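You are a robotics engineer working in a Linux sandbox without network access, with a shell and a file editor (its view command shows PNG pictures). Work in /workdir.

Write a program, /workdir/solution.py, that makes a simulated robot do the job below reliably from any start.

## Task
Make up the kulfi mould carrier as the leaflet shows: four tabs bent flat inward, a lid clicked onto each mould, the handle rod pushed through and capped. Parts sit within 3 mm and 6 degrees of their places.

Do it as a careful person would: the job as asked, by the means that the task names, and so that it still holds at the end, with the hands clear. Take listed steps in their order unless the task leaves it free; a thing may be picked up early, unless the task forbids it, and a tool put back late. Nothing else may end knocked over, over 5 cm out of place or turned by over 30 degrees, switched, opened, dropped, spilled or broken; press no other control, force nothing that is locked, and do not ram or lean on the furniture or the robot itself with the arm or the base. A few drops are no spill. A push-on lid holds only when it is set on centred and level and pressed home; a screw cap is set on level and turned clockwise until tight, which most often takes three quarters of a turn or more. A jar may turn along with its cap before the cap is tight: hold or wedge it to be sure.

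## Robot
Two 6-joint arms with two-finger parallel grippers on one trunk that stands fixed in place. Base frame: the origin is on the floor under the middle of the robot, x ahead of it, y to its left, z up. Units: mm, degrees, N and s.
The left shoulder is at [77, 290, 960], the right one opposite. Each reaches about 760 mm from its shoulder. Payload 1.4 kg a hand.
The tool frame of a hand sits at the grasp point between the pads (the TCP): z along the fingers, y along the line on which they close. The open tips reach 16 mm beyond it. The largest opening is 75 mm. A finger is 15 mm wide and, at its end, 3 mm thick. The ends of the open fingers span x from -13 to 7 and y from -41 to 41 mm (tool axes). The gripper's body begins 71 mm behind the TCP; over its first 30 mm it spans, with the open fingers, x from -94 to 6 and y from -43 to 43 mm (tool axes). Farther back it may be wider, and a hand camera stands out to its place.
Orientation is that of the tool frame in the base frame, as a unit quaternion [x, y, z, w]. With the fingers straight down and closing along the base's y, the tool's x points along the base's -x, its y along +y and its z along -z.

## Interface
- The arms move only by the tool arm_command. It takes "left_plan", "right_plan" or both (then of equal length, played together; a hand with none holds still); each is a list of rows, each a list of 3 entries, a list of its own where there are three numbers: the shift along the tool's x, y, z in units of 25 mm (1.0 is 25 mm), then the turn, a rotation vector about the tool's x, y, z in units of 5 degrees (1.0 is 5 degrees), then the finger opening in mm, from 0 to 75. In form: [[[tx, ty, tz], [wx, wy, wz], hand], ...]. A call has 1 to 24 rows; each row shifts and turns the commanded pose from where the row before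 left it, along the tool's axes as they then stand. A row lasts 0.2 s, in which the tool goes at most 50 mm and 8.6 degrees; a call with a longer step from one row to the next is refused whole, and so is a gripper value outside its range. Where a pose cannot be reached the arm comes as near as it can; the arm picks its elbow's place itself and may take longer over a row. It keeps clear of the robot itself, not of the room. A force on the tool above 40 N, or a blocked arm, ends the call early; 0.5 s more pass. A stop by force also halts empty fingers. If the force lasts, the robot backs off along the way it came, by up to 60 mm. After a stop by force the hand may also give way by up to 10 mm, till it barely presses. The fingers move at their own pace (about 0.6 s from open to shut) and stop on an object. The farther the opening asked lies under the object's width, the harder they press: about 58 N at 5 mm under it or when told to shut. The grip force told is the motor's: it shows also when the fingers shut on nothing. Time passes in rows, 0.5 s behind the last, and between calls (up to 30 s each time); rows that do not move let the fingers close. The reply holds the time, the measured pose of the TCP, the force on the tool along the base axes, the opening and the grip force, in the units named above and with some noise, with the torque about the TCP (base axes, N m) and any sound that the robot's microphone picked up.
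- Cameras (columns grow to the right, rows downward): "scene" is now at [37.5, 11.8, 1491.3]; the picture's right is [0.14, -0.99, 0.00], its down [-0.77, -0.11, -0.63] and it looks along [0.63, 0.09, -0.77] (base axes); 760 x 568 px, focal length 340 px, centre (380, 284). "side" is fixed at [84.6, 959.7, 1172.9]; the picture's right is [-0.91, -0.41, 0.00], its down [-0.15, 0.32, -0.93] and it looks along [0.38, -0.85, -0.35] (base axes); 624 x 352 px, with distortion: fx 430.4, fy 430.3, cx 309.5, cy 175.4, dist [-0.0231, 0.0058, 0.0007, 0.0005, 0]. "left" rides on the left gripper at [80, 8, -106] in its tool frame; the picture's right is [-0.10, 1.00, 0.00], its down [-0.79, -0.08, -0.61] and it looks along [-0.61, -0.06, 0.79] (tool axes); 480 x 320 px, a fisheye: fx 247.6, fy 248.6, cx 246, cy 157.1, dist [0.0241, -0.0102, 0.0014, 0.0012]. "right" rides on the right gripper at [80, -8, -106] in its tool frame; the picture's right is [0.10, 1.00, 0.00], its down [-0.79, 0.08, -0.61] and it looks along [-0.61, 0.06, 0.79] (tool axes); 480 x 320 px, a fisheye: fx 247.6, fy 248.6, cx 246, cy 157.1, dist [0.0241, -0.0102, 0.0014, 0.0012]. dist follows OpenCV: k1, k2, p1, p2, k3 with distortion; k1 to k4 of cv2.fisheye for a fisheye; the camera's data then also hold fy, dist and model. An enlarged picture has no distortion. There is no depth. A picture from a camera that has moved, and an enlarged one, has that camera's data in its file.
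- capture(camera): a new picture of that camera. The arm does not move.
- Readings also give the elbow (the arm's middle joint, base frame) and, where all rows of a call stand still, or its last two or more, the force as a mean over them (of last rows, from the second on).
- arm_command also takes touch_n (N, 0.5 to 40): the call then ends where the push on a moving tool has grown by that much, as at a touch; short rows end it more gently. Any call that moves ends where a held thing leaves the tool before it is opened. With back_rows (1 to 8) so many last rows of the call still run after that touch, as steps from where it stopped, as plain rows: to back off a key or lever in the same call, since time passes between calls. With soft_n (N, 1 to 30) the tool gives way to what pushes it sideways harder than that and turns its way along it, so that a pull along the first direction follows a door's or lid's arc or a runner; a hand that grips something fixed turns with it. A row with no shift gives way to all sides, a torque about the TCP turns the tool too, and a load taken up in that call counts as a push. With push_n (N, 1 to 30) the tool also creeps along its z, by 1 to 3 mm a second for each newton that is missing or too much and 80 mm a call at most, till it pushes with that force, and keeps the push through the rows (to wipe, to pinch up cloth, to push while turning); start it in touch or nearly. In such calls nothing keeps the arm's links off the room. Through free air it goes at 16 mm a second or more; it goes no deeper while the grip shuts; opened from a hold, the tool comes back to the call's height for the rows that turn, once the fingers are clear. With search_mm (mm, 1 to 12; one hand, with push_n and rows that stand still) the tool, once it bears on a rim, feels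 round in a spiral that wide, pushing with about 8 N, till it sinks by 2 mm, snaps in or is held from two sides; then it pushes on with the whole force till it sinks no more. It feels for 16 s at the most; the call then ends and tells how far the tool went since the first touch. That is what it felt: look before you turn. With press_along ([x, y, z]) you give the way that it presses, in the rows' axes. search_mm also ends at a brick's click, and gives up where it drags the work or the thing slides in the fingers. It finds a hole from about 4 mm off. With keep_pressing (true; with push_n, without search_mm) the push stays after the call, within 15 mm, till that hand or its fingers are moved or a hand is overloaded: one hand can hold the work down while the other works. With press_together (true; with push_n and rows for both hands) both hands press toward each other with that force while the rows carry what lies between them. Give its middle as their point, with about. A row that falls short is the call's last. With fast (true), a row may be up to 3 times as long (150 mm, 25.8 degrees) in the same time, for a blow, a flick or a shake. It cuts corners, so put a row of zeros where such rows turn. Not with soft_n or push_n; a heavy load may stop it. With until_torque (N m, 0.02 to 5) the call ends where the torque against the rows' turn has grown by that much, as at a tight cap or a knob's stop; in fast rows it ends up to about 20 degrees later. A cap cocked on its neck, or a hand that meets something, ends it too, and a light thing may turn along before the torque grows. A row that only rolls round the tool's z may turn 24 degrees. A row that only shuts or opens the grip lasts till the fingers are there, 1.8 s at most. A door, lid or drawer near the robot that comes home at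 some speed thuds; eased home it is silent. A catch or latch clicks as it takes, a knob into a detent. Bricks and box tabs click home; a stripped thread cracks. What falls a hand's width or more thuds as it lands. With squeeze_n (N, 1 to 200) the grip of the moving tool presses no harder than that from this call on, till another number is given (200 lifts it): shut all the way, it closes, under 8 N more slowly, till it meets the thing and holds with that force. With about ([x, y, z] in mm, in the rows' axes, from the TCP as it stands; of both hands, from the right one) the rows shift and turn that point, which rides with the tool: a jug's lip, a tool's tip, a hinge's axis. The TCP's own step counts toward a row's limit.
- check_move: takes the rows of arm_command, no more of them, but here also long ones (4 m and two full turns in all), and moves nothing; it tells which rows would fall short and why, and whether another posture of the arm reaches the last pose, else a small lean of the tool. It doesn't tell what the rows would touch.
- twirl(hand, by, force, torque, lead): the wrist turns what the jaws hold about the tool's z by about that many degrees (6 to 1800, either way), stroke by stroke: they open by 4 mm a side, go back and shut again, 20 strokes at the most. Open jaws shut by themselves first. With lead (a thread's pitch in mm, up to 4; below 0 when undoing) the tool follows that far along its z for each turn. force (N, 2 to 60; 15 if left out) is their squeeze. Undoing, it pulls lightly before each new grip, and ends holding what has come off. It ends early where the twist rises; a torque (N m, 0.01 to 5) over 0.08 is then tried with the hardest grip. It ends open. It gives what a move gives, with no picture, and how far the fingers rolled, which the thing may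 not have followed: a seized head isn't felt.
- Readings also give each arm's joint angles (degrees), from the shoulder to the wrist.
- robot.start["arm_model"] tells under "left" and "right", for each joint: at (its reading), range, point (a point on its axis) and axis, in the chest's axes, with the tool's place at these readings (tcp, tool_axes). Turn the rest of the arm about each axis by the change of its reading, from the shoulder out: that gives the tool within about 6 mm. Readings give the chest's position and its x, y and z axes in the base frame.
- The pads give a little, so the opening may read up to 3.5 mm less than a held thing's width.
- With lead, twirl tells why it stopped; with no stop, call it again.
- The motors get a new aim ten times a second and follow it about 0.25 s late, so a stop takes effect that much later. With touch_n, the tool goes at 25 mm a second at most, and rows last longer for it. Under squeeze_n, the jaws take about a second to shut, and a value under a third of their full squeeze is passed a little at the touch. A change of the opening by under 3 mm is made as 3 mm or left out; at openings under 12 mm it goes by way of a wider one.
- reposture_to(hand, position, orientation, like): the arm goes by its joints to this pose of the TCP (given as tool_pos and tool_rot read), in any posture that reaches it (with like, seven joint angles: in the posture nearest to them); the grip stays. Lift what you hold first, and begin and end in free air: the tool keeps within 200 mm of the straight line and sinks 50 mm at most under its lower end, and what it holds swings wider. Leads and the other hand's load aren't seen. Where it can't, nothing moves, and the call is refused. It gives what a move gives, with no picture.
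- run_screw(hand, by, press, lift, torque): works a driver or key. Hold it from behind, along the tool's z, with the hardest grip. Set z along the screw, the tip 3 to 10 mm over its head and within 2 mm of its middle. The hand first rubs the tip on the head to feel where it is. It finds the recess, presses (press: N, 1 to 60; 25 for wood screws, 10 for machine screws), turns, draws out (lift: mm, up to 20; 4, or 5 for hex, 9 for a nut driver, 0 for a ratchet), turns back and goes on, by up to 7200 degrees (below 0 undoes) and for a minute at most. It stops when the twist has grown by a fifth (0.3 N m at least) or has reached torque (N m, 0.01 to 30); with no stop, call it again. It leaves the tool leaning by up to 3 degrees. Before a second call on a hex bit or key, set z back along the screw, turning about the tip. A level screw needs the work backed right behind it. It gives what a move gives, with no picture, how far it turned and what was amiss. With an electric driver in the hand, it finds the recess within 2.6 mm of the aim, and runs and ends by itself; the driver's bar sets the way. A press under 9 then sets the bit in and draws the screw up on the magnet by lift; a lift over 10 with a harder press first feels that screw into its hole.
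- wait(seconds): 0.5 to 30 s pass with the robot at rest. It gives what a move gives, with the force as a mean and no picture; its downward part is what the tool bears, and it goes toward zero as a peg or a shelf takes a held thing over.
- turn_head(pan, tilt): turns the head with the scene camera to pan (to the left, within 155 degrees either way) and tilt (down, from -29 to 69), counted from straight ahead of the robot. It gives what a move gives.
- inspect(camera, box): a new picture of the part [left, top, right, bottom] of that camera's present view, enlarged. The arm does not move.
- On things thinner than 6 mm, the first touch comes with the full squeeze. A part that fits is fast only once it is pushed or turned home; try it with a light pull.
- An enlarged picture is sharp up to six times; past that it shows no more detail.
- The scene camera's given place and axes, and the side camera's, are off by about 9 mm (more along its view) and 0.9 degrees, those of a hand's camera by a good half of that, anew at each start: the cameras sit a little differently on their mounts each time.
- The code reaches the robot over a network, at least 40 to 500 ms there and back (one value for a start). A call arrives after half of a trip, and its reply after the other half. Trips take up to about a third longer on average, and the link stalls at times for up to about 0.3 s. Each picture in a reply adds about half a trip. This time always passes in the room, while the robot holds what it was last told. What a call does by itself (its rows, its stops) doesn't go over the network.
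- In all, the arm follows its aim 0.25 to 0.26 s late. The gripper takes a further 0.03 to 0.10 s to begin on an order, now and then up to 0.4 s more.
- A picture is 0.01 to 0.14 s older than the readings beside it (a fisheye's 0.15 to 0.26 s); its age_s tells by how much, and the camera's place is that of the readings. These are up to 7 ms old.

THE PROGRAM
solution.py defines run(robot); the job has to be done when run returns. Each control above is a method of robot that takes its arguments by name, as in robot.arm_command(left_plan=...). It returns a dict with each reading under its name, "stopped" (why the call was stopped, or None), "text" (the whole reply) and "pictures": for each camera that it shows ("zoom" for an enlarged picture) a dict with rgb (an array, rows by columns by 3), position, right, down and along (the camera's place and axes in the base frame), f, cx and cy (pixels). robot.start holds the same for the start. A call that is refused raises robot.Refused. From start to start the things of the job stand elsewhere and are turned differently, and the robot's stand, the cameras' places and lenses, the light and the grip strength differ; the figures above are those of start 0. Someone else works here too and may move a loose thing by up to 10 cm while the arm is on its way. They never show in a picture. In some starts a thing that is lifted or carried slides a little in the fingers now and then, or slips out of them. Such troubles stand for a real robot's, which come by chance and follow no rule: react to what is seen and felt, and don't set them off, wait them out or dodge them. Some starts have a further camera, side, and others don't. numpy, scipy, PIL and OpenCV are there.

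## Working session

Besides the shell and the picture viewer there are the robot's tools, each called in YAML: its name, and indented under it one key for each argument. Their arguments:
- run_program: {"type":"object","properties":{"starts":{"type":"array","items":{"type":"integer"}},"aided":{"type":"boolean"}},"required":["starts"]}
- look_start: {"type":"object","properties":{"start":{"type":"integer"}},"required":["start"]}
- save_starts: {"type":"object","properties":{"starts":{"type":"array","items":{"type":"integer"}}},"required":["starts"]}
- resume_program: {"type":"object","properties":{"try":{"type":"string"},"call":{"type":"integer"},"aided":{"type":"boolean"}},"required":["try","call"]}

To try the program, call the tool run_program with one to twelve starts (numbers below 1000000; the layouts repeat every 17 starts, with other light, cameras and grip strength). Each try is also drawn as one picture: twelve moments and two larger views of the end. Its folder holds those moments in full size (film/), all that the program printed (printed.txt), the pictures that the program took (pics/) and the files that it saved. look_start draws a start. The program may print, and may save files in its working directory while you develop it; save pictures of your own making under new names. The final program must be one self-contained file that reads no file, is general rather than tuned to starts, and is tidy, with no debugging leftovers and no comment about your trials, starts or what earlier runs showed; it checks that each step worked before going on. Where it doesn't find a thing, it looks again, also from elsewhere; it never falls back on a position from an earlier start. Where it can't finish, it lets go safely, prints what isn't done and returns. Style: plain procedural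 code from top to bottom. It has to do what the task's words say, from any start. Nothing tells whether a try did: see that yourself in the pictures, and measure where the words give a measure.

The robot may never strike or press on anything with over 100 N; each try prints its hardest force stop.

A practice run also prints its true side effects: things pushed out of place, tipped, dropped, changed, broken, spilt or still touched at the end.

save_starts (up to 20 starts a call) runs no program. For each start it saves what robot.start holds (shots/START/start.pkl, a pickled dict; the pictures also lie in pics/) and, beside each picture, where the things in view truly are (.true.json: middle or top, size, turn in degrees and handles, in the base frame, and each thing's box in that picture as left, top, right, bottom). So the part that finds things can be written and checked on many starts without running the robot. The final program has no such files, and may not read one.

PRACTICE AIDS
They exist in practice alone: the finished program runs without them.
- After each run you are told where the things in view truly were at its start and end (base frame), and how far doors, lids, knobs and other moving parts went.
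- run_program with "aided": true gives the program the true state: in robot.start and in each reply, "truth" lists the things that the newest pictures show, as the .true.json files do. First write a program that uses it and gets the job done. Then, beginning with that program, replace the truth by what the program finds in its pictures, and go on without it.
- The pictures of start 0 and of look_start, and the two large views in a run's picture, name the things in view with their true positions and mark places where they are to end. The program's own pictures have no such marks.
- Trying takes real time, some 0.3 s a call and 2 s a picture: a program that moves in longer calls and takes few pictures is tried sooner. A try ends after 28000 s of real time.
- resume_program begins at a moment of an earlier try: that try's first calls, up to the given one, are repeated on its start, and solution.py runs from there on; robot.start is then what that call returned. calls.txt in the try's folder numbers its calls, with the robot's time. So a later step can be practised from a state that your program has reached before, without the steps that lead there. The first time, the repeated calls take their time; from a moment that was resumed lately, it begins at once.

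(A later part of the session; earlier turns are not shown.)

```bash
cd /workdir/dev; cat base.py shape.py
```

```text
import numpy as np
import cv2
from scipy.spatial import ConvexHull
from scipy.spatial.transform import Rotation

SIDES = {"left": 1.0, "right": -1.0}
UP = np.array([0.0, 0.0, 1.0])


def unit(v):
    v = np.asarray(v, float)
    return v / np.maximum(np.linalg.norm(v, axis=-1, keepdims=True), 1e-12)


def turn(v):
    return cv2.Rodrigues(np.radians(np.array(v, float)))[0]


def turn_vector(R):
    return np.degrees(Rotation.from_matrix(R).as_rotvec())


def frame(R=None, p=(0, 0, 0)):
    T = np.eye(4)
    if R is not None:
        T[:3, :3] = R
    T[:3, 3] = p
    return T


def inv(T):
    return frame(T[:3, :3].T, -T[:3, :3].T @ T[:3, 3])


def apply(T, P):
    return np.asarray(P, float) @ T[:3, :3].T + T[:3, 3]


def moved(T, x):
    """T shifted by x[:3] and turned about its own origin by x[3:], both along the outer axes."""
    return frame(turn(x[3:6]) @ T[:3, :3], T[:3, 3] + x[:3])


def difference(A, B):
    return np.r_[A[:3, 3] - B[:3, 3], turn_vector(A[:3, :3] @ B[:3, :3].T)]


def shifted(T, d):
    return frame(T[:3, :3], T[:3, 3] + np.asarray(d, float))


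def blend(A, B, t):
    return frame(A[:3, :3] @ turn(t * turn_vector(A[:3, :3].T @ B[:3, :3])), A[:3, 3] + t * (B[:3, 3] - A[:3, 3]))


def swung(T, point, v):
    """T turned about point by the rotation vector v."""
    return frame(turn(v), np.array(point) - turn(v) @ point) @ T


def gap(A, B):
    return np.linalg.norm(A[:3, 3] - B[:3, 3]), np.linalg.norm(turn_vector(A[:3, :3].T @ B[:3, :3]))


def hand_axes(azimuth, tilt, roll=0.0):
    return turn([0, 0, azimuth]) @ turn([0, 180 - tilt, 0]) @ turn([0, 0, roll])


LOW = np.array([-148.0, -88, 2, -88, 2, -118])
HIGH = np.array([173.0, 118, 175, 88, 178, 118])


def link_frames(side, q):
    s = SIDES[side]
    steps = [((60, 300 * s, 960), (0, 0, -s * q[0])), ((20, 0, 0), (0, q[1], 0)), ((0, 0, 264), (0, q[2], 0)),
             ((-60, 0, 245), (0, q[3], 0)), ((0, 0, 74), (-s * (q[4] - 90), 0, 0)), ((0, 0, 0), (0, 0, -s * q[5])),
             ((44, 0, 166.3), (0, 0, 0))]
    T, out = np.eye(4), []
    for p, v in steps:
        T = T @ frame(turn(v), p)
        out.append(T)
    return out


def joints_for(side, T):
    s = SIDES[side]
    w = apply(T, [-44, 0, -166.3]) - [60, 300 * s, 960]
    a = np.arctan2(w[1], w[0])
    R = turn([0, 0, -np.degrees(a)]) @ T[:3, :3]
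    pitch = np.arctan2(R[0, 2], R[2, 2]) % (2 * np.pi)
    lean = -np.arcsin(np.clip(R[1, 2], -1, 1))
    rest = turn([-np.degrees(lean), 0, 0]) @ turn([0, -np.degrees(pitch), 0]) @ R
    r, h = np.hypot(w[0], w[1]) - 20 - 74 * np.sin(pitch), w[2] - 74 * np.cos(pitch)
    fore, kink = np.hypot(60, 245), np.arctan2(60, 245)
    c = (r * r + h * h - 264 ** 2 - fore ** 2) / (2 * 264 * fore)
    if abs(c) > 1:
        return None
    bend = np.arccos(c)
    shoulder = np.arctan2(r, h) - np.arctan2(fore * np.sin(bend), 264 + fore * c)
    q = np.degrees([-s * a, shoulder, bend + kink, pitch - shoulder - bend - kink, np.pi / 2 - s * lean,
                    -s * np.arctan2(rest[1, 0], rest[0, 0])])
    return (q + 180) % 360 - 180


def read_pose(r, side):
    return frame(Rotation.from_quat(r[side + "_tool_rot"]).as_matrix(), r[side + "_tool_pos"])


def read_joints(r, side):
    return np.delete(np.array(r[side + "_joint angles"], float), 2)


def camera_pose(pic):
    U, _, V = np.linalg.svd(np.array([pic["right"], pic["down"], pic["along"]], float).T)
    return frame(U @ V, pic["position"])


def to_pixels(pic, C):
    C = np.asarray(C, float)
    if pic.get("model") == "fisheye":
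        rho = np.maximum(np.hypot(C[..., 0], C[..., 1]), 1e-9)
        th = np.arctan2(rho, C[..., 2])
        k = pic["dist"]
        t2 = th * th
        m = th * (1 + t2 * (k[0] + t2 * (k[1] + t2 * (k[2] + t2 * k[3])))) / rho
    else:
        m = 1 / np.maximum(C[..., 2], 1e-3)
    return np.stack([pic["cx"] + pic["f"] * m * C[..., 0], pic["cy"] + pic.get("fy", pic["f"]) * m * C[..., 1]], -1)


def to_rays(pic, uv):
    uv = np.asarray(uv, float)
    x, y = (uv[..., 0] - pic["cx"]) / pic["f"], (uv[..., 1] - pic["cy"]) / pic.get("fy", pic["f"])
    if pic.get("model") != "fisheye":
        return unit(np.stack([x, y, np.ones_like(x)], -1))
    d = np.maximum(np.hypot(x, y), 1e-9)
    th, k = d.copy(), pic["dist"]
    for _ in range(6):
        t2 = th * th
        th = d / (1 + t2 * (k[0] + t2 * (k[1] + t2 * (k[2] + t2 * k[3]))))
    return np.stack([np.sin(th) * x / d, np.sin(th) * y / d, np.cos(th)], -1)


# ---------------------------------------------------------------- the parts: outlines to look for, solids to avoid

TABLE = 760.0
HOLES = [(x, y) for x in (-58.0, 0.0, 58.0) for y in (-33.0, 33.0)]
TABS = [(x, y) for x in (-100.0, 100.0) for y in (-42.0, 42.0)]
EAR, EYE, WALL, DECK, TAB_TOP = 110.7, 84.0, 50.0, 51.3, 72.0
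MOULD_HEIGHT, LID_HEIGHT, CAP_HEIGHT, SHAFT = 87.0, 12.0, 16.0, 238.0
PLAIN, GOLD, RED, DARK = np.array([[0, 0, 0], [0.4, 0.4, -0.8], [0.8, -0.6, -0.2], [-0.33, -0.33, -0.33]])
PROFILES = {"lid": [(22.8, 0), (22.1, 10.5), (20.5, 12)], "cap": [(9.8, 0), (9.8, 14.3), (8.2, 16)],
            "mould": [(13, 0), (20, 75), (20, 87)], "head": [(8.2, -16), (9.8, -14.3), (9.8, 0)],
            "shaft": [(4, 0), (4, 235.5), (2, 238)]}


def line(a, b, count, tone=PLAIN):
    a, b = np.array(a, float), np.array(b, float)
    t = (np.arange(count) + 0.8) / (count + 0.6)
    return np.hstack([a + np.outer(t, b - a), np.tile(np.r_[unit(b - a), tone], (count, 1))])


def ring(centre, radius, count, tone=PLAIN, u=(1, 0, 0), v=(0, 1, 0)):
    a = np.arange(count) * 2 * np.pi / count
    out, along = np.outer(np.cos(a), u) + np.outer(np.sin(a), v), np.outer(-np.sin(a), u) + np.outer(np.cos(a), v)
    return np.hstack([np.array(centre) + radius * out, along, np.tile(tone, (count, 1))])


def silhouette(profile, eye, count, tone):
    """Outline of a convex turned part as seen from eye."""
    P = np.array(profile, float)
    normals = np.vstack([[0, -1], unit(np.diff(P, axis=0)[:, ::-1] * [1, -1]), [0, 1]])
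    parts = []
    for (r, z), below, above in zip(P, normals, normals[1:]):
        M = ring((0, 0, z), r, count, tone)
        view = np.c_[M[:, :2] @ eye[:2] / r - r, np.full(count, eye[2] - z)]
        parts.append(M[(view @ below) * (view @ above) < 0])
    for a, b, n in zip(P, P[1:], normals[1:]):
        c = (a[0] - n[1] * (eye[2] - a[1]) / n[0]) / max(np.hypot(eye[0], eye[1]), 1e-6)
        if abs(c) < 1 and b[1] - a[1] > 5:
            for angle in np.arctan2(eye[1], eye[0]) + np.arccos(c) * np.array([-1, 1]):
                w = np.array([np.cos(angle), np.sin(angle)])
                parts.append(line([*a[0] * w, a[1]], [*b[0] * w, b[1]], int(2 + (b[1] - a[1]) / 7), tone))
    return np.vstack(parts)


def plate_outline():
    M = [ring((x, y, 0), 18.5, 20) for x, y in HOLES]
    for x, y in TABS:
        for e in (-1, 1):
            M += [line((x + 1.9 * e, y - 7, 0), (x + 1.9 * e, y + 7, 0), 3), line((x - 1, y + 8.3 * e, 0), (x + 1, y + 8.3 * e, 0), 1)]
    for s in (-1, 1):
        x = s * EAR
        M += [line((-111, 62.5 * s, 0), (111, 62.5 * s, 0), 26), line((x, -9, 95), (x, 9, 95), 4),
              ring((x, 0, EYE), 4.5, 10, PLAIN, (0, 1, 0), (0, 0, 1))]
        for t in (-1, 1):
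            M += [line((111 * s, 15 * t, 0), (111 * s, 62.5 * t, 0), 7), line((x, 12.5 * t, 0), (x, 12.5 * t, 92), 12)]
    return np.vstack(M)


def pan_outline():
    M = []
    for s in (-1, 1):
        x = 100 * s
        M += [line((-100, 60 * s, 15), (100, 60 * s, 15), 26), line((-100, 60.5 * s, 0.3), (100, 60.5 * s, 0.3), 12),
              line((x, -60, 0.3), (x, 60, 0.3), 8), line((x, -34, WALL), (x, 34, WALL), 10)]
        for t in (-1, 1):
            M += [line((x, 50 * t, WALL), (x, 60 * t, WALL), 2), line((x, 60 * t, 15), (x, 60 * t, WALL), 5)]
    return np.vstack(M)


def tab_outline():
    M = [line((0, -3, 22), (0, 3, 22), 2)]
    for e in (-1, 1):
        M += [line((0, 7 * e, 3), (0, 7 * e, 18), 4), line((0, 7 * e, 18), (0, 3 * e, 22), 1)]
    return np.vstack(M)


def block_outline():
    M = [ring((x, y, 28), 15.8, 16, DARK) for x in (-62, 0, 62) for y in (-32, 32)]
    for s in (-1, 1):
        M += [line((-95, 62.5 * s, 28), (95, 62.5 * s, 28), 20), line((95 * s, -62.5, 28), (95 * s, 62.5, 28), 14)]
    return np.vstack(M)


def polyline(corners, count, tone=PLAIN):
    return np.vstack([line(a, b, count, tone) for a, b in zip(corners, corners[1:])])


def carried(T, M):
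    return np.hstack([apply(T, M[:, :3]), M[:, 3:6] @ T[:3, :3].T, M[:, 6:]])


OUTLINES = {"plate": plate_outline(), "block": block_outline(), "tab": tab_outline(),
            "leaflet": polyline([(0, -210, 1), (0, 210, 1), (150, 210, 260), (150, -210, 260), (0, -210, 1)], 16),
            "beam": polyline([(90, -100, 80), (0, -100, 80), (0, -100, 0), (0, 100, 0), (150, 100, 0), (300, 100, 0)], 12, DARK)}
OUTLINES["pan"] = np.vstack([pan_outline()] + [carried(frame(None, (x, y, WALL)), tab_outline()) for x, y in TABS])


def outline(kind, eye):
    """Edge samples (point, tangent, colour inside) of a part in its own frame."""
    if kind == "lid":
        return silhouette(PROFILES["lid"], eye, 48, GOLD)
    if kind == "cap":
        return silhouette(PROFILES["cap"], eye, 32, RED)
    if kind == "rod":
        return np.vstack([silhouette(PROFILES["head"], eye, 32, RED), silhouette(PROFILES["shaft"], eye, 12, PLAIN)])
    if kind == "mould":
        return ring((0, 0, MOULD_HEIGHT), 18.0, 40, DARK)
    return OUTLINES.get(kind, np.zeros((0, 9)))


def convex(corners):
    corners = np.array(corners, float)
    centre = (corners.min(0) + corners.max(0)) / 2
    return {"faces": np.unique(ConvexHull(corners).equations.round(5), axis=0), "centre": centre,
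            "radius": np.linalg.norm(corners - centre, axis=1).max(), "corners": corners}


def box(xs, ys, zs):
    return convex([(x, y, z) for x in xs for y in ys for z in zs])


def drum(profile):
    return convex(np.vstack([ring((0, 0, z), r, 12)[:, :3] for r, z in profile]))


SOLIDS = {"lid": [drum([(23, 0), (23, 12)])], "cap": [drum([(10, 0), (10, 16)])], "mould": [drum(PROFILES["mould"])],
          "rod": [drum([(10, -16), (10, 0)]), drum([(4, 0), (4, SHAFT)])],
          "plate": [box((-111, 111), (-62.5, 62.5), (-1, 0))] + [box((x - 0.5, x + 0.5), (-12.5, 12.5), (0, 95)) for x in (-EAR, EAR)],
          "pan": [box((x - 0.5, x + 0.5), (-60, 60), (0, WALL)) for x in (-100, 100)]
          + [box((-100, 100), (y - 0.5, y + 0.5), (0, 15)) for y in (-60, 60)]
          + [box((x - 0.5, x + 0.5), (y - 7, y + 7), (WALL, TAB_TOP)) for x, y in TABS],
          "tab": [box((-0.5, 0.5), (-7, 7), (0, 22))],
          "stand": [box((-105, 105), (-60, 60), (0, 16))],
          "cradle": [box((x - 13, x + 13), (-24, 24), (0, 27)) for x in (46, 176)] + [box((46, 176), (-14, 14), (0, 9))],
          "block": [box((-95, 95), (-62.5, 62.5), (0, 28))],
          "leaflet": [convex([(x, y, z) for x, z in ((0, 0), (150, 260), (170, 0)) for y in (-210, 210)])],
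          "beam": [box((0, 700), (-100, 100), (0, 84)),
                   convex([(x, y, z) for x in (100, 530) for y, z in ((85, 84), (-100, 84), (-100, 330))])]}


FINGER_Z = (16, 8, -2, -14, -30, -48, -71)
FINGER_BACK = (-5.3, -10.9, -20.3, -31.3, -45.1, -64, -90)
FINGER_THICK = (2.85, 4.1, 6.1, 7.7, 15, 22.5, 25)
HAND_BODY = [box((-94, 6), (-45, 45), (-100, -71)), box((-75, -13), (-31, 31), (-200, -100)),
             box((-13, 75), (-12, 12), (-126, -110)), box((72, 102), (-23, 23), (-134, -100))]


def finger_solids(width):
    pieces = []
    for s in (-1, 1):
        cuts = [[(6, s * width / 2, z), (6, s * (width / 2 + t), z), (x, s * width / 2, z), (x, s * (width / 2 + 0.4 * t + 1), z)]
                for z, x, t in zip(FINGER_Z, FINGER_BACK, FINGER_THICK)]
        pieces += [convex(sum(cuts[:4], [])), convex(sum(cuts[3:], []))]
    return pieces


def finger_outline(s, width):
    back = [(x, s * (width / 2 + y), z) for x, y, z in zip(FINGER_BACK, (0.2, 0, 0.2, 1, 1.9), FINGER_Z)]
    outer = [(6, s * (width / 2 + t), z) for t, z in zip(FINGER_THICK[:6], FINGER_Z)]
    return np.vstack([polyline(back, 6, DARK), polyline(outer, 6, DARK), line(back[0], (6, back[0][1], 16), 4, DARK)])
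```

```bash
cd /workdir/dev; cat see.py survey.py
```

```text
# ---------------------------------------------------------------- fitting outlines to pictures

MIDDLES = {"lid": (0, 0, 6), "cap": (0, 0, 8), "rod": (0, 0, -8), "mould": (0, 0, MOULD_HEIGHT), "beam": (60, 0, 40)}


def make_view(pic):
    view = dict(pic)
    view["soft"] = cv2.GaussianBlur(np.asarray(pic["rgb"], np.float32)[..., :3] + 25, (0, 0), 0.7)
    return view


def in_picture(view, uv, border=3):
    h, w = view["soft"].shape[:2]
    return (uv[..., 0] > border) & (uv[..., 0] < w - 1 - border) & (uv[..., 1] > border) & (uv[..., 1] < h - 1 - border)


def sample(image, uv):
    uv = np.asarray(uv, np.float32)
    return cv2.remap(image, uv[..., 0], uv[..., 1], cv2.INTER_LINEAR, borderMode=cv2.BORDER_REPLICATE)


def hidden(P, eye, blocker, grow):
    """Which points lie behind the solids of blocker, grown by grow."""
    back = inv(blocker["pose"])
    P, eye = apply(back, P), apply(back, eye)
    length = np.linalg.norm(eye - P, axis=1)
    out = np.zeros(len(P), bool)
    for piece in blocker.get("solids") or SOLIDS[blocker["kind"]]:
        F = piece["faces"]
        a, b = P @ F[:, :3].T + F[:, 3] - grow, F[:, :3] @ eye + F[:, 3] - grow
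        t = a / np.where(abs(a - b) < 1e-9, 1e-9, a - b)
        enter, leave = np.where(a > 0, t, 0).max(1), np.where(b > 0, t, 1).min(1)
        out |= ~((a > 0) & (b > 0)).any(1) & (enter < leave) & (leave * length > 4)
    return out


def visible_outline(thing, eye, blockers):
    own = thing["outline"] if "outline" in thing else outline(thing["kind"], apply(inv(thing["pose"]), eye))
    M = carried(thing["pose"], own)
    keep = np.ones(len(M), bool)
    for b in blockers:
        if b is not thing or b["kind"] in ("plate", "pan"):
            keep &= ~hidden(M[:, :3], eye, b, b.get("blur", 1.0) if b is not thing else -0.3)
    return M[keep]


def project(view, camera, M, middle):
    """Pixels of edge samples, their outward normals and the pixels' motion along these for a shift of the samples."""
    C = apply(inv(camera), M[:, :3])
    uv = to_pixels(view, C)
    slope = np.stack([to_pixels(view, C + 0.1 * axis) - uv for axis in camera[:3, :3]], -1) / 0.1
    along = unit(np.einsum("nij,nj->ni", slope, M[:, 3:6]))
    n = np.c_[along[:, 1], -along[:, 0]]
    if middle is not None:
        n *= np.where(((uv - to_pixels(view, apply(inv(camera), middle))) * n).sum(1) < 0, -1, 1)[:, None]
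    elif len(n):
        n *= -1
    return uv, n, np.einsum("ni,nij->nj", n, slope), in_picture(view, uv) & (C[:, 2] > 15)


def middle_of(thing):
    middle = thing.get("middle", MIDDLES.get(thing["kind"]))
    return None if middle is None else apply(thing["pose"], middle)


def find_edges(view, uv, n, tone, reach):
    """Offset along n to the likeliest edge within reach pixels, and its strength between 0 and 1."""
    s = np.arange(-np.ceil(reach.max()) - 3, np.ceil(reach.max()) + 3.1, 0.5)
    across = np.c_[n[:, 1], -n[:, 0]]
    strip = sum(sample(view["soft"], (uv + k * across)[:, None] + s[:, None] * n[:, None]) for k in (-1.2, 0, 1.2)) / 3
    plain, g, s = strip[:, :-2] - strip[:, 2:], np.log(strip[:, :-2] / strip[:, 2:]), s[1:-1]
    grey = g.mean(2)
    g = np.where(tone.any(1)[:, None], np.maximum((g * tone[:, None]).sum(2), 0),
                 np.sqrt(grey ** 2 + 6 * ((g - grey[..., None]) ** 2).sum(2)))
    x = s / reach[:, None]
    score = ((g >= np.roll(g, 1, 1)) & (g > np.roll(g, -1, 1)) & (abs(x) <= 1)) * g / (g + 0.1) * np.exp(-x * x)
    i, k = np.arange(len(g)), np.clip(score.argmax(1), 3, len(s) - 4)
    strength = g[i, k] * (score.max(1) > 0) * (g[i, k] > 0.015)
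    slope = (plain * plain[i, k][:, None]).sum(2)
    k = k - 2 + slope[i[:, None], k[:, None] + np.arange(-2, 3)].argmax(1)
    a, b, c = slope[i, k - 1], slope[i, k], slope[i, k + 1]
    return s[k] + np.clip(0.25 * (a - c) / np.minimum(a - 2 * b + c, -1e-6), -0.3, 0.3), strength / (strength + 0.04)


def adjust(views, camera, camera_spread, loose, blockers, reaches):
    """Fits the camera and the things of loose, a list of (thing, spreads along its own axes), to edges in the views.

    Moves the things, notes how well each matches, and returns the camera with the information gained on it."""
    size = 6 + 6 * len(loose)
    prior = np.diag(np.r_[np.zeros(6), np.ravel([1 / np.square(s) for _, s in loose])])
    prior[:6, :6] = np.linalg.inv(camera_spread)
    first, starts, x = camera, [t["pose"] for t, _ in loose], np.zeros(size)
    for reach in reaches:
        blocks = []
        for k, (thing, _) in enumerate(loose):
            M = visible_outline(thing, camera[:3, 3], blockers)
            good, seen, R = 0, 0, starts[k][:3, :3]
            for view in views:
                uv, n, g, ok = project(view, camera, M, middle_of(thing))
                if ok.sum() < 4:
                    continue
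                P, g = M[ok, :3], g[ok]
                scale = view["f"] / np.linalg.norm(P - camera[:3, 3], axis=1)
                span = np.clip(reach * scale, 1.8, 25)
                off, weight = find_edges(view, uv[ok], n[ok], M[ok, 6:], span)
                J = np.hstack([-g, -np.radians(np.cross(P - camera[:3, 3], g)), g @ R,
                               np.radians(np.cross(P - thing["pose"][:3, 3], g)) @ R])
                blocks.append((np.r_[0:6, 6 + 6 * k:12 + 6 * k], J, off, weight, span / 3.5))
                good, seen = good + ((weight > 0.35) & (abs(off) < np.maximum(0.9, 0.7 * scale))).sum(), seen + ok.sum()
            thing["match"], thing["seen"] = good / max(seen, 1), seen
        step, H = np.zeros(size), prior
        for sweep in range(4):
            H, b = prior.copy(), -prior @ x
            for columns, J, off, weight, soft in blocks:
                w = weight / (1 + ((J @ step[columns] - off) / soft / (1 if sweep else 2.5)) ** 2) / np.maximum(soft, 0.8) ** 2
                H[np.ix_(columns, columns)] += J.T @ (w[:, None] * J)
                b[columns] += J.T @ (w * off)
            step = np.linalg.solve(H, b)
        x += step
        camera = moved(first, x[:6])
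        for k, (thing, _) in enumerate(loose):
            thing["pose"] = starts[k] @ moved(np.eye(4), x[6 + 6 * k:12 + 6 * k])
    return camera, np.linalg.inv(np.linalg.inv(H)[:6, :6]) - prior[:6, :6]


def edge_field(view, tone, blur):
    """Edge directions as two planes: plain gradients for a colour, doubled angles for edges of any kind."""
    key = (tuple(tone), round(blur, 1))
    if key not in view:
        image = cv2.GaussianBlur(np.log(view["soft"]), (0, 0), 0.8)
        gx, gy = cv2.Sobel(image, -1, 1, 0) / 8, cv2.Sobel(image, -1, 0, 1) / 8
        if tone.any():
            field = -np.dstack([gx @ tone, gy @ tone])
            field /= np.linalg.norm(field, axis=2, keepdims=True) + 0.06
        else:
            gx, gy = [3 * g - 2 * g.mean(2, keepdims=True) for g in (gx, gy)]
            field = np.dstack([(gx * gx - gy * gy).mean(2), 2 * (gx * gy).mean(2)])
            field /= np.linalg.norm(field, axis=2, keepdims=True) + 0.001
        view[key] = cv2.GaussianBlur(field.astype(np.float32), (0, 0), blur)
    return view[key]


def scan(view, camera, thing, shifts, step, blockers=()):
    """Edge support for the thing at each of the shifts of its pose."""
    probe = dict(thing, pose=shifted(thing["pose"], shifts.mean(0)))
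    M = visible_outline(probe, camera[:3, 3], [probe, *blockers])
    if len(M) < 4:
        return np.zeros(len(shifts))
    M = M[::max(1, len(M) // 70)]
    n = project(view, camera, M, middle_of(probe))[1]
    R = camera[:3, :3]
    C = ((shifts - shifts.mean(0)) @ R)[:, None].astype(np.float32) + apply(inv(camera), M[:, :3]).astype(np.float32)
    uv = to_pixels(view, C)
    blur = max(0.8, 0.55 * step * view["f"] / np.linalg.norm(probe["pose"][:3, 3] - camera[:3, 3]))
    total = 0
    for tone in np.unique(M[:, 6:], axis=0):
        some = (M[:, 6:] == tone).all(1)
        a, b = n[some].T
        want = np.c_[a, b] if tone.any() else np.c_[a * a - b * b, 2 * a * b]
        support = (sample(edge_field(view, tone, blur), uv[:, some]) * want.astype(np.float32)).sum(2)
        total = total + (support * in_picture(view, uv[:, some])).sum(1)
    return total / len(M)


def candidates(views, camera, kind, poses, area, step, count, apart):
    """The best supported poses of a kind: each of poses shifted over area, ((x0, x1), (y0, y1))."""
    grid = np.array([(x, y, 0) for x in np.arange(*area[0], step) for y in np.arange(*area[1], step)], float)
    found = []
    for view in views:
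        inside = grid[in_picture(view, to_pixels(view, apply(inv(camera), grid + poses[0][:3, 3])), 0)]
        for shifts in np.array_split(inside, len(inside) // 8000 + 1) if len(inside) else []:
            for pose in poses:
                score = scan(view, camera, {"kind": kind, "pose": pose}, shifts, step)
                for _ in range(count if len(poses) < 4 else 1):
                    k = score.argmax()
                    found.append((score[k], shifted(pose, shifts[k])))
                    score[np.linalg.norm(shifts - shifts[k], axis=1) < apart] = -1
    best = []
    for score, pose in sorted(found, key=lambda f: -f[0]):
        if len(best) < count and all(gap(pose, b["pose"])[0] > apart or gap(pose, b["pose"])[1] > 5 for b in best):
            best.append({"kind": kind, "pose": pose, "support": score})
    return best


# ---------------------------------------------------------------- finding the parts from the head

WORK_AREA = ((290, 790), (-520, 760))
STILL = np.eye(6) * 1e-8
STANDING = [10, 10, 0.05, 0.01, 0.01, 4]
SPREADS = {"plate": [10, 10, 3, 0.5, 3, 4], "rod": [0.1, 10, 10, 4, 0.2, 1]}
FILL = {"lid": (GOLD, 9, 20, 70, 0.3), "cap": (RED, 12, 7, 40, 0.3), "mould": (DARK, MOULD_HEIGHT, 13, 25, 0.45)}


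def upright(x, y, z=TABLE, yaw=0.0):
    return frame(turn([0, 0, yaw]), (x, y, z))


def has_its_colour(views, camera, thing, blockers):
    """Whether the inside of a lid, cap or mould's mouth is gold, red or dark, where it shows."""
    tone, z, radius, share, least = FILL[thing["kind"]]
    P = apply(thing["pose"], np.vstack([ring((0, 0, z), radius * k, 12)[:, :3] for k in (0.5, 1)]))
    for b in blockers:
        if b is not thing:
            P = P[~hidden(P, camera[:3, 3], b, 1.0)]
    values = []
    for view in views:
        uv = to_pixels(view, apply(inv(camera), P))
        uv = uv[in_picture(view, uv)]
        if len(uv):
            usual = np.percentile(view["soft"][::8, ::8].reshape(-1, 3), 60, axis=0)
            values += list(np.log(sample(view["soft"], uv[None])[0] / usual) @ tone)
    return len(values) > 3 and np.percentile(values, share) > least


def best_fit(views, camera, guesses, spread, blockers):
    for thing in guesses:
        adjust(views, camera, STILL, [(thing, spread)], blockers + [thing], [8, 6, 4, 3, 2, 1.5])
    return max(guesses, key=lambda t: t["match"] * min(t["seen"], 60), default={"match": 0})


def find_large(views, camera, kind, area, blockers, loose_height=False):
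    yaws = range(-20, 21, 4) if kind in ("leaflet", "beam") else range(0, 180, 5)
    lies = ((0, 17), (6, 13), (-6, 13)) if kind == "plate" else ((0, 0),)
    poses = [frame(turn([0, 0, yaw]) @ turn([0, tilt, 0]), (0, 0, TABLE + z)) for yaw in yaws for tilt, z in lies]
    guesses = candidates(views, camera, kind, poses, area, 8 if kind in ("leaflet", "beam") else 5, 4, 15)
    spread = np.maximum(SPREADS.get(kind, STANDING), [0, 0, 12, 1, 1, 0] if loose_height else 0)
    thing = best_fit(views, camera, guesses, spread, blockers)
    return thing if thing["match"] > 0.5 else None


def find_round(views, camera, kind, area, blockers, count):
    found = []
    for thing in candidates(views, camera, kind, [upright(0, 0)], area, 2.5, 30 if kind == "mould" else 2 * count + 2, 16):
        if has_its_colour(views, camera, thing, blockers):
            adjust(views, camera, STILL, [(thing, SPREADS.get(kind, STANDING))], blockers, [4, 3, 2, 1.5, 1.5])
            if thing["match"] > (0.8 if kind == "mould" else 0.4) and thing["seen"] > 9 and has_its_colour(views, camera, thing, blockers):
                found.append(thing)
    kept = []
    for thing in sorted(found, key=lambda t: -t["match"]):
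        if all(np.linalg.norm((thing["pose"] - k["pose"])[:2, 3]) > 20 for k in kept):
            kept.append(thing)
    return kept[:count]


def find_rod(views, camera, area, blockers):
    guesses = []
    for spot in candidates(views, camera, "cap", [upright(0, 0, TABLE + 12)], area, 2.5, 5, 20):
        x, y = spot["pose"][:2, 3]
        lying = [frame(turn([0, 0, yaw]) @ turn([0, 90, 0]), (0, 0, TABLE + 20)) for yaw in np.arange(0, 360, 2.0)]
        guesses += candidates(views, camera, "rod", lying, ((x - 16, x + 17), (y - 16, y + 17)), 3, 1, 10)
    rod = best_fit(views, camera, sorted(guesses, key=lambda t: -t["support"])[:3], SPREADS["rod"], blockers)
    return rod if rod["match"] > 0.45 else None


def level_camera(views, camera, things):
    """The head camera's true height and lean, from the sizes of parts that stand level on the table."""
    for thing in things:
        if thing["kind"] != "plate":
            p, R = thing["pose"][:3, 3], thing["pose"][:3, :3]
            p = p + (p - camera[:3, 3]) * (TABLE - p[2]) / (p[2] - camera[2, 3])
            thing["pose"] = upright(*p, np.degrees(np.arctan2(R[1, 0], R[0, 0])))
    loose = [(t, np.array(SPREADS.get(t["kind"], STANDING)) * [4, 4, 2, 1, 1, 1]) for t in things]
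    return adjust(views, camera, np.diag([0.01, 0.01, 15, 1, 1, 0.001]) ** 2, loose, things, [6, 5, 4, 3, 2, 2, 1.5, 1.5])[0]
```

```bash
cd /workdir/dev; cat arm.py plan.py
```

```text
# ---------------------------------------------------------------- where a hand truly is

# An arm's errors: base (6), joint zeros (6), camera mount (6), play of the joints (6).
ERROR_SPREAD = np.r_[12, 12, 2, 0.12, 0.12, 1, 0.6, 0.8, 1.5, 2, 1, 3, 3, 3, 5, 0.3, 0.3, 0.3, 0.04, 0.03, 0.03, 0.05, 0.15, 0.15]
PLAY = 0.13
UNMODELLED = np.diag([0.6, 0.6, 0.6, 0.12, 0.12, 0.12]) ** 2


def new_arm(side, start):
    pose = read_pose(start, side)
    errors = np.zeros(24)
    errors[18] = PLAY
    return {"side": side, "aim": pose, "read": pose, "grip": 75.0, "width": start[side + "_width"], "load": None,
            "mount": inv(pose) @ camera_pose(start["pictures"][side]), "errors": errors, "spread": np.diag(ERROR_SPREAD ** 2),
            "fix": np.eye(4), "q": joints_for(side, pose), "lag": np.zeros(6), "hang": np.zeros(6)}


def base_of(arm, errors):
    pivot = frame(None, (400, 0, 850))
    return moved(pivot, errors[:6]) @ inv(pivot)


def modelled_hand(arm, errors):
    return base_of(arm, errors) @ link_frames(arm["side"], arm["q"] + errors[6:12] - errors[18:] * arm["lag"])[-1]


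def modelled_camera(arm, errors):
    return modelled_hand(arm, errors) @ moved(arm["mount"], errors[12:18])


def hand_pose(arm):
    return arm["fix"] @ modelled_hand(arm, arm["errors"])


def hand_body(arm, pose=None):
    return {"kind": "hand", "pose": hand_pose(arm) if pose is None else pose, "blur": 2.5,
            "solids": finger_solids(arm["width"]) + HAND_BODY[:2]}


def carried_thing(arm):
    arm["load"]["pose"] = hand_pose(arm) @ arm["hold"]
    return arm["load"]


def note_joints(arm, q):
    if q is not None:
        arm["lag"], arm["q"] = np.clip(arm["lag"] + (q - arm["q"]) / PLAY, -1, 1), q


def camera_slopes(arm, errors):
    camera = modelled_camera(arm, errors)
    return camera, np.array([difference(modelled_camera(arm, errors + 0.05 * e), camera) / 0.05 for e in np.eye(24)]).T


def learn(arm, camera, information):
    """Updates the arm's errors with a camera pose that was measured against the parts."""
    noise = np.linalg.inv(information + 1e-4 * np.eye(6)) + UNMODELLED
    errors, P = arm["errors"], arm["spread"]
    for _ in range(2):
        expected, H = camera_slopes(arm, errors)
        gain = P @ H.T @ np.linalg.inv(H @ P @ H.T + noise)
        errors = arm["errors"] + gain @ (difference(camera, expected) + H @ (errors - arm["errors"]))
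    arm["errors"], arm["spread"] = errors, P - gain @ H @ P


def fit_mount(arm, views):
    """Finds how the camera sits on the hand from the outline of the open fingers."""
    fingers = [{"kind": "finger", "pose": np.eye(4), "outline": finger_outline(s, arm["width"]),
                "middle": (-8, s * (arm["width"] / 2 + 6), -20)} for s in (-1, 1)]
    shifts = np.array([(x, y, 0.0) for x in range(-14, 15) for y in range(-10, 11)])
    support = sum(scan(v, arm["mount"], f, shifts, 1.5) for f in fingers for v in views)
    spread = np.diag(ERROR_SPREAD[12:18] ** 2)
    mount, information = adjust(views, shifted(arm["mount"], -shifts[support.argmax()]), 2 * spread,
                                [(f, [1e-3] * 6) for f in fingers], [], [3, 3, 2, 2, 1.5, 1, 1])
    if min(f["match"] for f in fingers) < 0.35:
        return False
    noise = np.linalg.inv(information + 1e-4 * np.eye(6)) + np.diag([0.4, 0.3, 0.6, 0.3, 0.3, 0.3]) ** 2
    gain = spread @ np.linalg.inv(spread + noise)
    arm["errors"][12:18], arm["spread"][12:18, 12:18] = gain @ difference(mount, arm["mount"]), spread - gain @ spread
    return True


def in_sight(view, camera, things):
    out = []
    for t in things:
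        M = outline(t["kind"], apply(inv(t["pose"]), camera[:3, 3]))
        C = apply(inv(camera) @ t["pose"], M[:, :3])
        if (in_picture(view, to_pixels(view, C)) & (C[:, 2] > 15) & (np.linalg.norm(C, axis=1) < 520)).sum() > 8:
            out.append(t)
    return out


def rough_camera(view, camera, marks, blockers):
    """The turn and shift of a hand camera that lay the known parts best over its picture."""
    shifts = np.array([(x, y, 0.0) for x in range(-48, 49, 3) for y in range(-48, 49, 3)])
    best = (-np.inf, camera)
    for roll in range(-8, 9, 2):
        tried = moved(camera, np.r_[0, 0, 0, 0, 0, roll])
        support = sum(scan(view, tried, t, shifts, 6, blockers) * min(len(visible_outline(t, tried[:3, 3], blockers)), 120) for t in marks)
        if support.max() > best[0]:
            best = (support.max(), shifted(tried, -shifts[support.argmax()]))
    return best[1]


def place_hand(arm, views, things, focus=()):
    """Fits the hand's camera to the known parts, and the things of focus, (thing, spreads), to the pictures."""
    note_joints(arm, joints_for(arm["side"], camera_pose(views[0]) @ inv(arm["mount"])))
    arm["fix"] = np.eye(4)
    camera, H = camera_slopes(arm, arm["errors"])
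    spread = H @ arm["spread"] @ H.T + UNMODELLED
    others = [dict(t) for t in in_sight(views[0], camera, things) if all(t is not f for f, _ in focus)]
    marks = [t for t in others if t["kind"] not in ("leaflet", "beam") and "seat" not in t]
    blockers = others + [f for f, _ in focus] + ([carried_thing(arm)] if arm["load"] else []) + [hand_body(arm)]
    doubt = np.sqrt(np.trace(spread[:3, :3])) + 4 * np.sqrt(np.trace(spread[3:, 3:]))
    reaches = [4, 3, 2, 1.5, 1]
    start = camera
    if doubt > 5 and marks:
        start, reaches = rough_camera(views[0], camera, marks, blockers[-1:]), [10, 10, 7, 5] + reaches
        blockers[-1]["pose"] = start @ inv(camera) @ blockers[-1]["pose"]
    loose = [(t, np.array([0.5, 0.5, 0.4, 0.15, 0.15, 0.15]) * (3 if t["kind"] == "rod" else 1)) for t in marks] + list(focus)
    camera, information = adjust(views, start, spread, loose, blockers, reaches)
    seen = sum(t["seen"] for t in marks)
    match = sum(t["match"] * t["seen"] for t in marks) / max(seen, 1)
    if match > 0.55 and seen > 60:
        learn(arm, camera, information)
    arm["fix"] = camera @ inv(modelled_camera(arm, arm["errors"]))
    return match, seen


HOLD_SPREADS = {"lid": [2, 0.3, 1.5, 0.6, 2.5, 1], "mould": [2, 0.3, 2, 0.4, 3, 1], "cap": [2, 0.3, 1.5, 0.6, 4, 1],
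                "plate": [1, 2, 3, 2, 2, 1], "pan": [1, 2, 3, 2, 2, 1], "rod": [2, 0.3, 3, 0.4, 3, 1]}


def fit_load(arm, views, scale=1.0):
    """Measures how the carried thing sits in the fingers. Returns how well its outline matches."""
    kind, mount = arm["load"]["kind"], moved(arm["mount"], arm["errors"][12:18])
    thing = {"kind": kind, "pose": arm["hold"]}
    if kind == "mould":
        body = silhouette(PROFILES[kind], apply(inv(arm["hold"]), mount[:3, 3]), 32, PLAIN)
        thing["outline"] = np.vstack([outline(kind, UP), body[body[:, 2] < 74]])
    hand = dict(hand_body(arm, np.eye(4)), blur=1.2)
    adjust(views, mount, STILL, [(thing, scale * np.array(HOLD_SPREADS[kind]))], [thing, hand], [6 * scale, 4 * scale, 3, 2, 1.5, 1, 1])
    if thing["match"] > 0.45:
        arm["hold"] = thing["pose"]
    return thing["match"]


# ---------------------------------------------------------------- keeping clear of things

def skin(pieces, spacing):
    """Points over the faces of convex pieces, each with the room it stands for."""
    points = []
    for piece in pieces:
        hull = ConvexHull(piece["corners"])
        dense = [hull.points[hull.vertices]]
        for a, b, c in hull.points[hull.simplices]:
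            n = int(2 * max(np.linalg.norm(b - a), np.linalg.norm(c - a), np.linalg.norm(c - b)) / spacing) + 1
            dense.append([a + (b - a) * i / n + (c - a) * j / n for i in range(n + 1) for j in range(n + 1 - i)])
        dense = np.vstack(dense)
        points.append(dense[np.unique(np.round(dense / spacing), axis=0, return_index=True)[1]])
    points = np.vstack(points)
    return np.c_[points, np.full(len(points), max(0.0, 0.4 * spacing - 1.6))]


FINGER_SKIN = np.vstack([skin(finger_solids(0)[2:3], 4), skin(finger_solids(0)[3:], 10)])
BODY_SKIN = skin(HAND_BODY, 16)
SKINS = {kind: skin(SOLIDS[kind], 14 if kind in ("plate", "pan") else 7) for kind in ("lid", "cap", "mould", "rod", "plate", "pan")}


def hand_skin(width):
    finger = FINGER_SKIN + [0, width / 2, 0, 0]
    return np.vstack([finger, finger * [1, -1, 1, 1], BODY_SKIN])


def placed(T, points):
    return np.c_[apply(T, points[:, :3]), points[:, 3]]


def link_balls(side, q):
    F = link_frames(side, q)
    joints = np.array([F[2][:3, 3], apply(F[2], (-60, 0, 60)), F[3][:3, 3], F[4][:3, 3]])
    return np.array([[*(a + t * (b - a)), 45] for a, b in zip(joints, joints[1:]) for t in (0.25, 0.5, 0.75, 1)])


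def obstacles(w, arm, without=()):
    """All solids that an arm has to keep clear of, as (faces, centre, radius)."""
    other = w["arms"]["left" if arm["side"] == "right" else "right"]
    things = [t for t in w["things"] if all(t is not x for x in without)]
    things.append({"pose": hand_pose(other), "solids": finger_solids(other["width"]) + HAND_BODY})
    things.append({"pose": np.eye(4), "solids": [box(*np.add.outer(b[:3], (-b[3], b[3]))) for b in link_balls(other["side"], other["q"])[1::2]]})
    if other["load"]:
        things.append(carried_thing(other))
    field = []
    for t in things:
        back = inv(t["pose"])
        field += [(p["faces"] @ back, apply(t["pose"], p["centre"]), p["radius"]) for p in t.get("solids") or SOLIDS[t["kind"]]]
    return field


def room_for(field, points, most=30.0):
    """The least distance from points (x, y, z, radius) to the solids, up to most."""
    low, high = (points[:, :3] - points[:, 3:]).min(0), (points[:, :3] + points[:, 3:]).max(0)
    for faces, centre, radius in field:
        if np.linalg.norm(centre - np.clip(centre, low, high)) - radius < most:
            near = points[np.linalg.norm(points[:, :3] - centre, axis=1) - points[:, 3] - radius < most]
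            if len(near):
                most = min(most, ((near[:, :3] @ faces[:, :3].T + faces[:, 3]).max(1) - near[:, 3]).min())
    return most


def joints_to(arm, T, margin=1.0):
    """The motors' angles that put the hand at T, or None where it is out of reach."""
    q = joints_for(arm["side"], inv(arm["fix"] @ base_of(arm, arm["errors"])) @ T)
    if q is None:
        return None
    q = q - arm["errors"][6:12]
    return q if (q > LOW + margin).all() and (q < HIGH - margin).all() and q[2] > 23 + margin else None


def hand_room(arm, field, T, points, most=30.0):
    q = joints_to(arm, T)
    if q is None:
        return -99.0
    P = np.vstack([placed(T, points), link_balls(arm["side"], q)])
    return min(room_for(field, P, most), (P[:, 2] - P[:, 3])[np.r_[points[:, 2] < -25, np.ones(12, bool)]].min() - TABLE)


def moving_skin(arm, width=None):
    points = hand_skin(arm["width"] if width is None else width)
    return np.vstack([points, placed(arm["hold"], SKINS[arm["load"]["kind"]])]) if arm["load"] else points


# ---------------------------------------------------------------- moving

STIFFNESS = np.array([80.0, 80, 80, 10, 10, 10])


class Trouble(Exception):
    pass


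def note_reading(w, reply):
    for side, arm in w["arms"].items():
        arm["read"], arm["width"] = read_pose(reply, side), reply[side + "_width"]
        arm["force"] = np.array(reply[side + "_force"], float)
        note_joints(arm, joints_for(side, arm["read"]))
    w["heard"] += " ".join(str(v) for k, v in reply.items() if "sound" in k or "heard" in k).lower()


def play(w, arm, poses, **options):
    """Takes the commanded pose through poses, a row each. Returns the last reply."""
    for k in range(0, len(poses), 24):
        part = poses[k:k + 24]
        steps = [inv(a) @ b for a, b in zip([arm["aim"]] + part, part)]
        rows = [[list(D[:3, 3] / 25), list(turn_vector(D[:3, :3]) / 5), float(arm["grip"])] for D in steps]
        reply = w["robot"].arm_command(**{arm["side"] + "_plan": rows}, **options)
        if len(part) > 2 and not reply["stopped"]:
            note_joints(arm, joints_for(arm["side"], moved(part[-3], difference(arm["read"], arm["aim"]))))
        note_reading(w, reply)
        arm["aim"] = part[-1]
        if reply["stopped"] or "push_n" in options or "soft_n" in options:
            arm["aim"] = arm["read"]
        if reply["stopped"]:
            break
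    if arm["load"] and arm["grip"] == 0 and "left the" in str(reply["stopped"]):
        log("STOPPED", reply["stopped"])
    return reply


def motors_for(arm, T):
    q = joints_to(arm, T, -1.5)
    if q is None:
        raise Trouble("a pose is out of the %s arm's reach" % arm["side"])
    return q + arm["errors"][18:] * np.clip(arm["lag"] + (q - arm["q"] + arm["errors"][18:] * arm["lag"]) / 0.1, -1, 1)


def eased(count):
    t = np.arange(1, count + 1) / count
    return 0.4 * t + 0.6 * t * t * (3 - 2 * t)


def glide(w, arm, T, step=10.0, **options):
    """Moves the hand through free air in a straight line to T."""
    end = moved(arm["aim"], difference(link_frames(arm["side"], motors_for(arm, T))[-1], arm["read"]))
    far, wide = gap(arm["aim"], end)
    count = int(max(far / step, wide / (0.25 * step))) + 1
    reply = play(w, arm, [blend(arm["aim"], end, t) for t in eased(count)] + [end], **options)
    note_hang(arm)
    return reply


def note_hang(arm):
    q = joints_for(arm["side"], arm["aim"])
    arm["hang"] = np.zeros(6) if q is None else q - arm["q"]


def arrive(w, arm, T, within=0.7, height=1.5, step=10.0):
    """Glides to T and takes up what the soft joints leave. Backs off if something is in the way."""
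    before, sag = arm["aim"], difference(arm["aim"], arm["read"])[:3]
    for attempt in range(9):
        miss = difference(T, hand_pose(arm))
        if np.hypot(*miss[:2]) < within and abs(miss[2]) < height and np.linalg.norm(miss[3:]) < max(0.5, within / 2):
            return
        reply = glide(w, arm, blend(hand_pose(arm), T, 0.8) if attempt else T, step)
        if reply["stopped"] or np.linalg.norm(difference(arm["aim"], arm["read"])[:3] - sag) > 13:
            break
    if reply["stopped"] or gap(T, hand_pose(arm))[0] > 3 + height:
        bear(w, arm, [before], 10.0)
        raise Trouble("something is in the way of the %s hand" % arm["side"])


def wound_up(arm, T, force=(0, 0, 0), point=None):
    """The command that holds the hand at T while it pushes with force at point."""
    q = joints_to(arm, T, -1.5)
    if q is None:
        raise Trouble("a pose is out of the %s arm's reach" % arm["side"])
    here = link_frames(arm["side"], q)[-1]
    spot = apply(inv(T), T[:3, 3] if point is None else point)
    slopes = np.array([apply(link_frames(arm["side"], q + 0.01 * e)[-1], spot) - apply(here, spot) for e in np.eye(6)]) / np.radians(0.01)
    return link_frames(arm["side"], q + arm["hang"] + np.degrees(slopes @ np.asarray(force, float) / 1000 / STIFFNESS))[-1]


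def bear(w, arm, aims, step=5.0):
    """Takes the command through aims, wherever the hand itself is held up."""
    poses = [arm["aim"]]
    for end in aims:
        far, wide = gap(poses[-1], end)
        count = int(max(far / step, wide / (0.4 * step))) + 1
        poses += [blend(poses[-1], end, (k + 1) / count) for k in range(count)]
    return play(w, arm, poses[1:] + poses[-1:])


def relax(w, arm):
    """Takes the push off, and leaves the hand where it is."""
    bear(w, arm, [wound_up(arm, hand_pose(arm))], 12.0)


def grip(w, arm, width, **options):
    arm["grip"] = width
    return play(w, arm, [arm["aim"]] * 2, **options)


def raised(arm, T, lift):
    """Joint angles for T lifted by lift, drawn in toward the shoulder as far as its reach asks."""
    inward = unit(np.r_[np.array([60, 300 * SIDES[arm["side"]]]) - T[:2, 3], 0])
    for pull in range(0, 200, 15):
        q = joints_to(arm, shifted(T, lift * UP + pull * inward), 3.0)
        if q is not None:
            return q
    return None


def joint_path(arm, corners):
    path = []
    for a, b in zip(corners, corners[1:]):
        poses = [link_frames(arm["side"], a + t * (b - a))[-1] for t in np.linspace(0, 1, 9)]
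        far, wide = np.max([gap(p, q) for p, q in zip(poses, poses[1:])], axis=0) * 8
        path += [a + t * (b - a) for t in eased(int(max(far / 26, wide / 5.5, 1.0)) + 1)]
    return path


def travel(w, arm, T, width=None, without=()):
    """Takes the hand through free air to T, over whatever stands in the way."""
    start = hand_pose(arm)
    arm["fix"] = np.eye(4)
    goal, field = joints_to(arm, T, -1.0), obstacles(w, arm, without)
    if goal is None:
        raise Trouble("a pose is out of the %s arm's reach" % arm["side"])
    points = moving_skin(arm, max(arm["width"], width or 0))
    base = base_of(arm, arm["errors"])

    def room(q):
        P = np.vstack([placed(base @ link_frames(arm["side"], q + arm["errors"][6:12])[-1], points), link_balls(arm["side"], q)])
        return min(room_for(field, P, 20.0), P[:, 2].min() - TABLE)

    first = joints_for(arm["side"], arm["aim"])
    first = arm["q"] if first is None else first
    ends = [(link_frames(arm["side"], q)[-1], room(q)) for q in (first, goal)]
    best = (-np.inf, None)
    for top in (None, 900, 935, 970, 1010, 1060):
        vias = [] if top is None else [raised(arm, P, top - P[2, 3]) for P in (start, T) if top > P[2, 3] + 10]
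        if any(v is None for v in vias) or (top and not vias):
            continue
        path = joint_path(arm, [first] + vias + [goal])
        spare = np.inf
        for q in joint_path(arm, [first] + path)[1::1] if len(path) < 6 else path:
            P = link_frames(arm["side"], q)[-1]
            spare = min(spare, room(q) - min([18.0] + [r - 2 + 0.2 * gap(P, E)[0] for E, r in ends]))
            if spare < best[0]:
                break
        if spare > best[0]:
            best = (spare, path)
        if spare >= 0:
            break
    if best[0] < -10:
        raise Trouble("no free way for the %s arm" % arm["side"])
    if width is not None:
        arm["grip"] = width
    reply = play(w, arm, [link_frames(arm["side"], q)[-1] for q in best[1]])
    if reply["stopped"]:
        raise Trouble("the %s arm was stopped on its way: %s" % (arm["side"], reply["stopped"]))
    note_hang(arm)


def park(w, arm):
    s = SIDES[arm["side"]]
    T = frame(hand_axes(60 * s, 12), (200, 540 * s, 1010))
    if gap(T, hand_pose(arm))[0] > 40:
        travel(w, arm, T)
```

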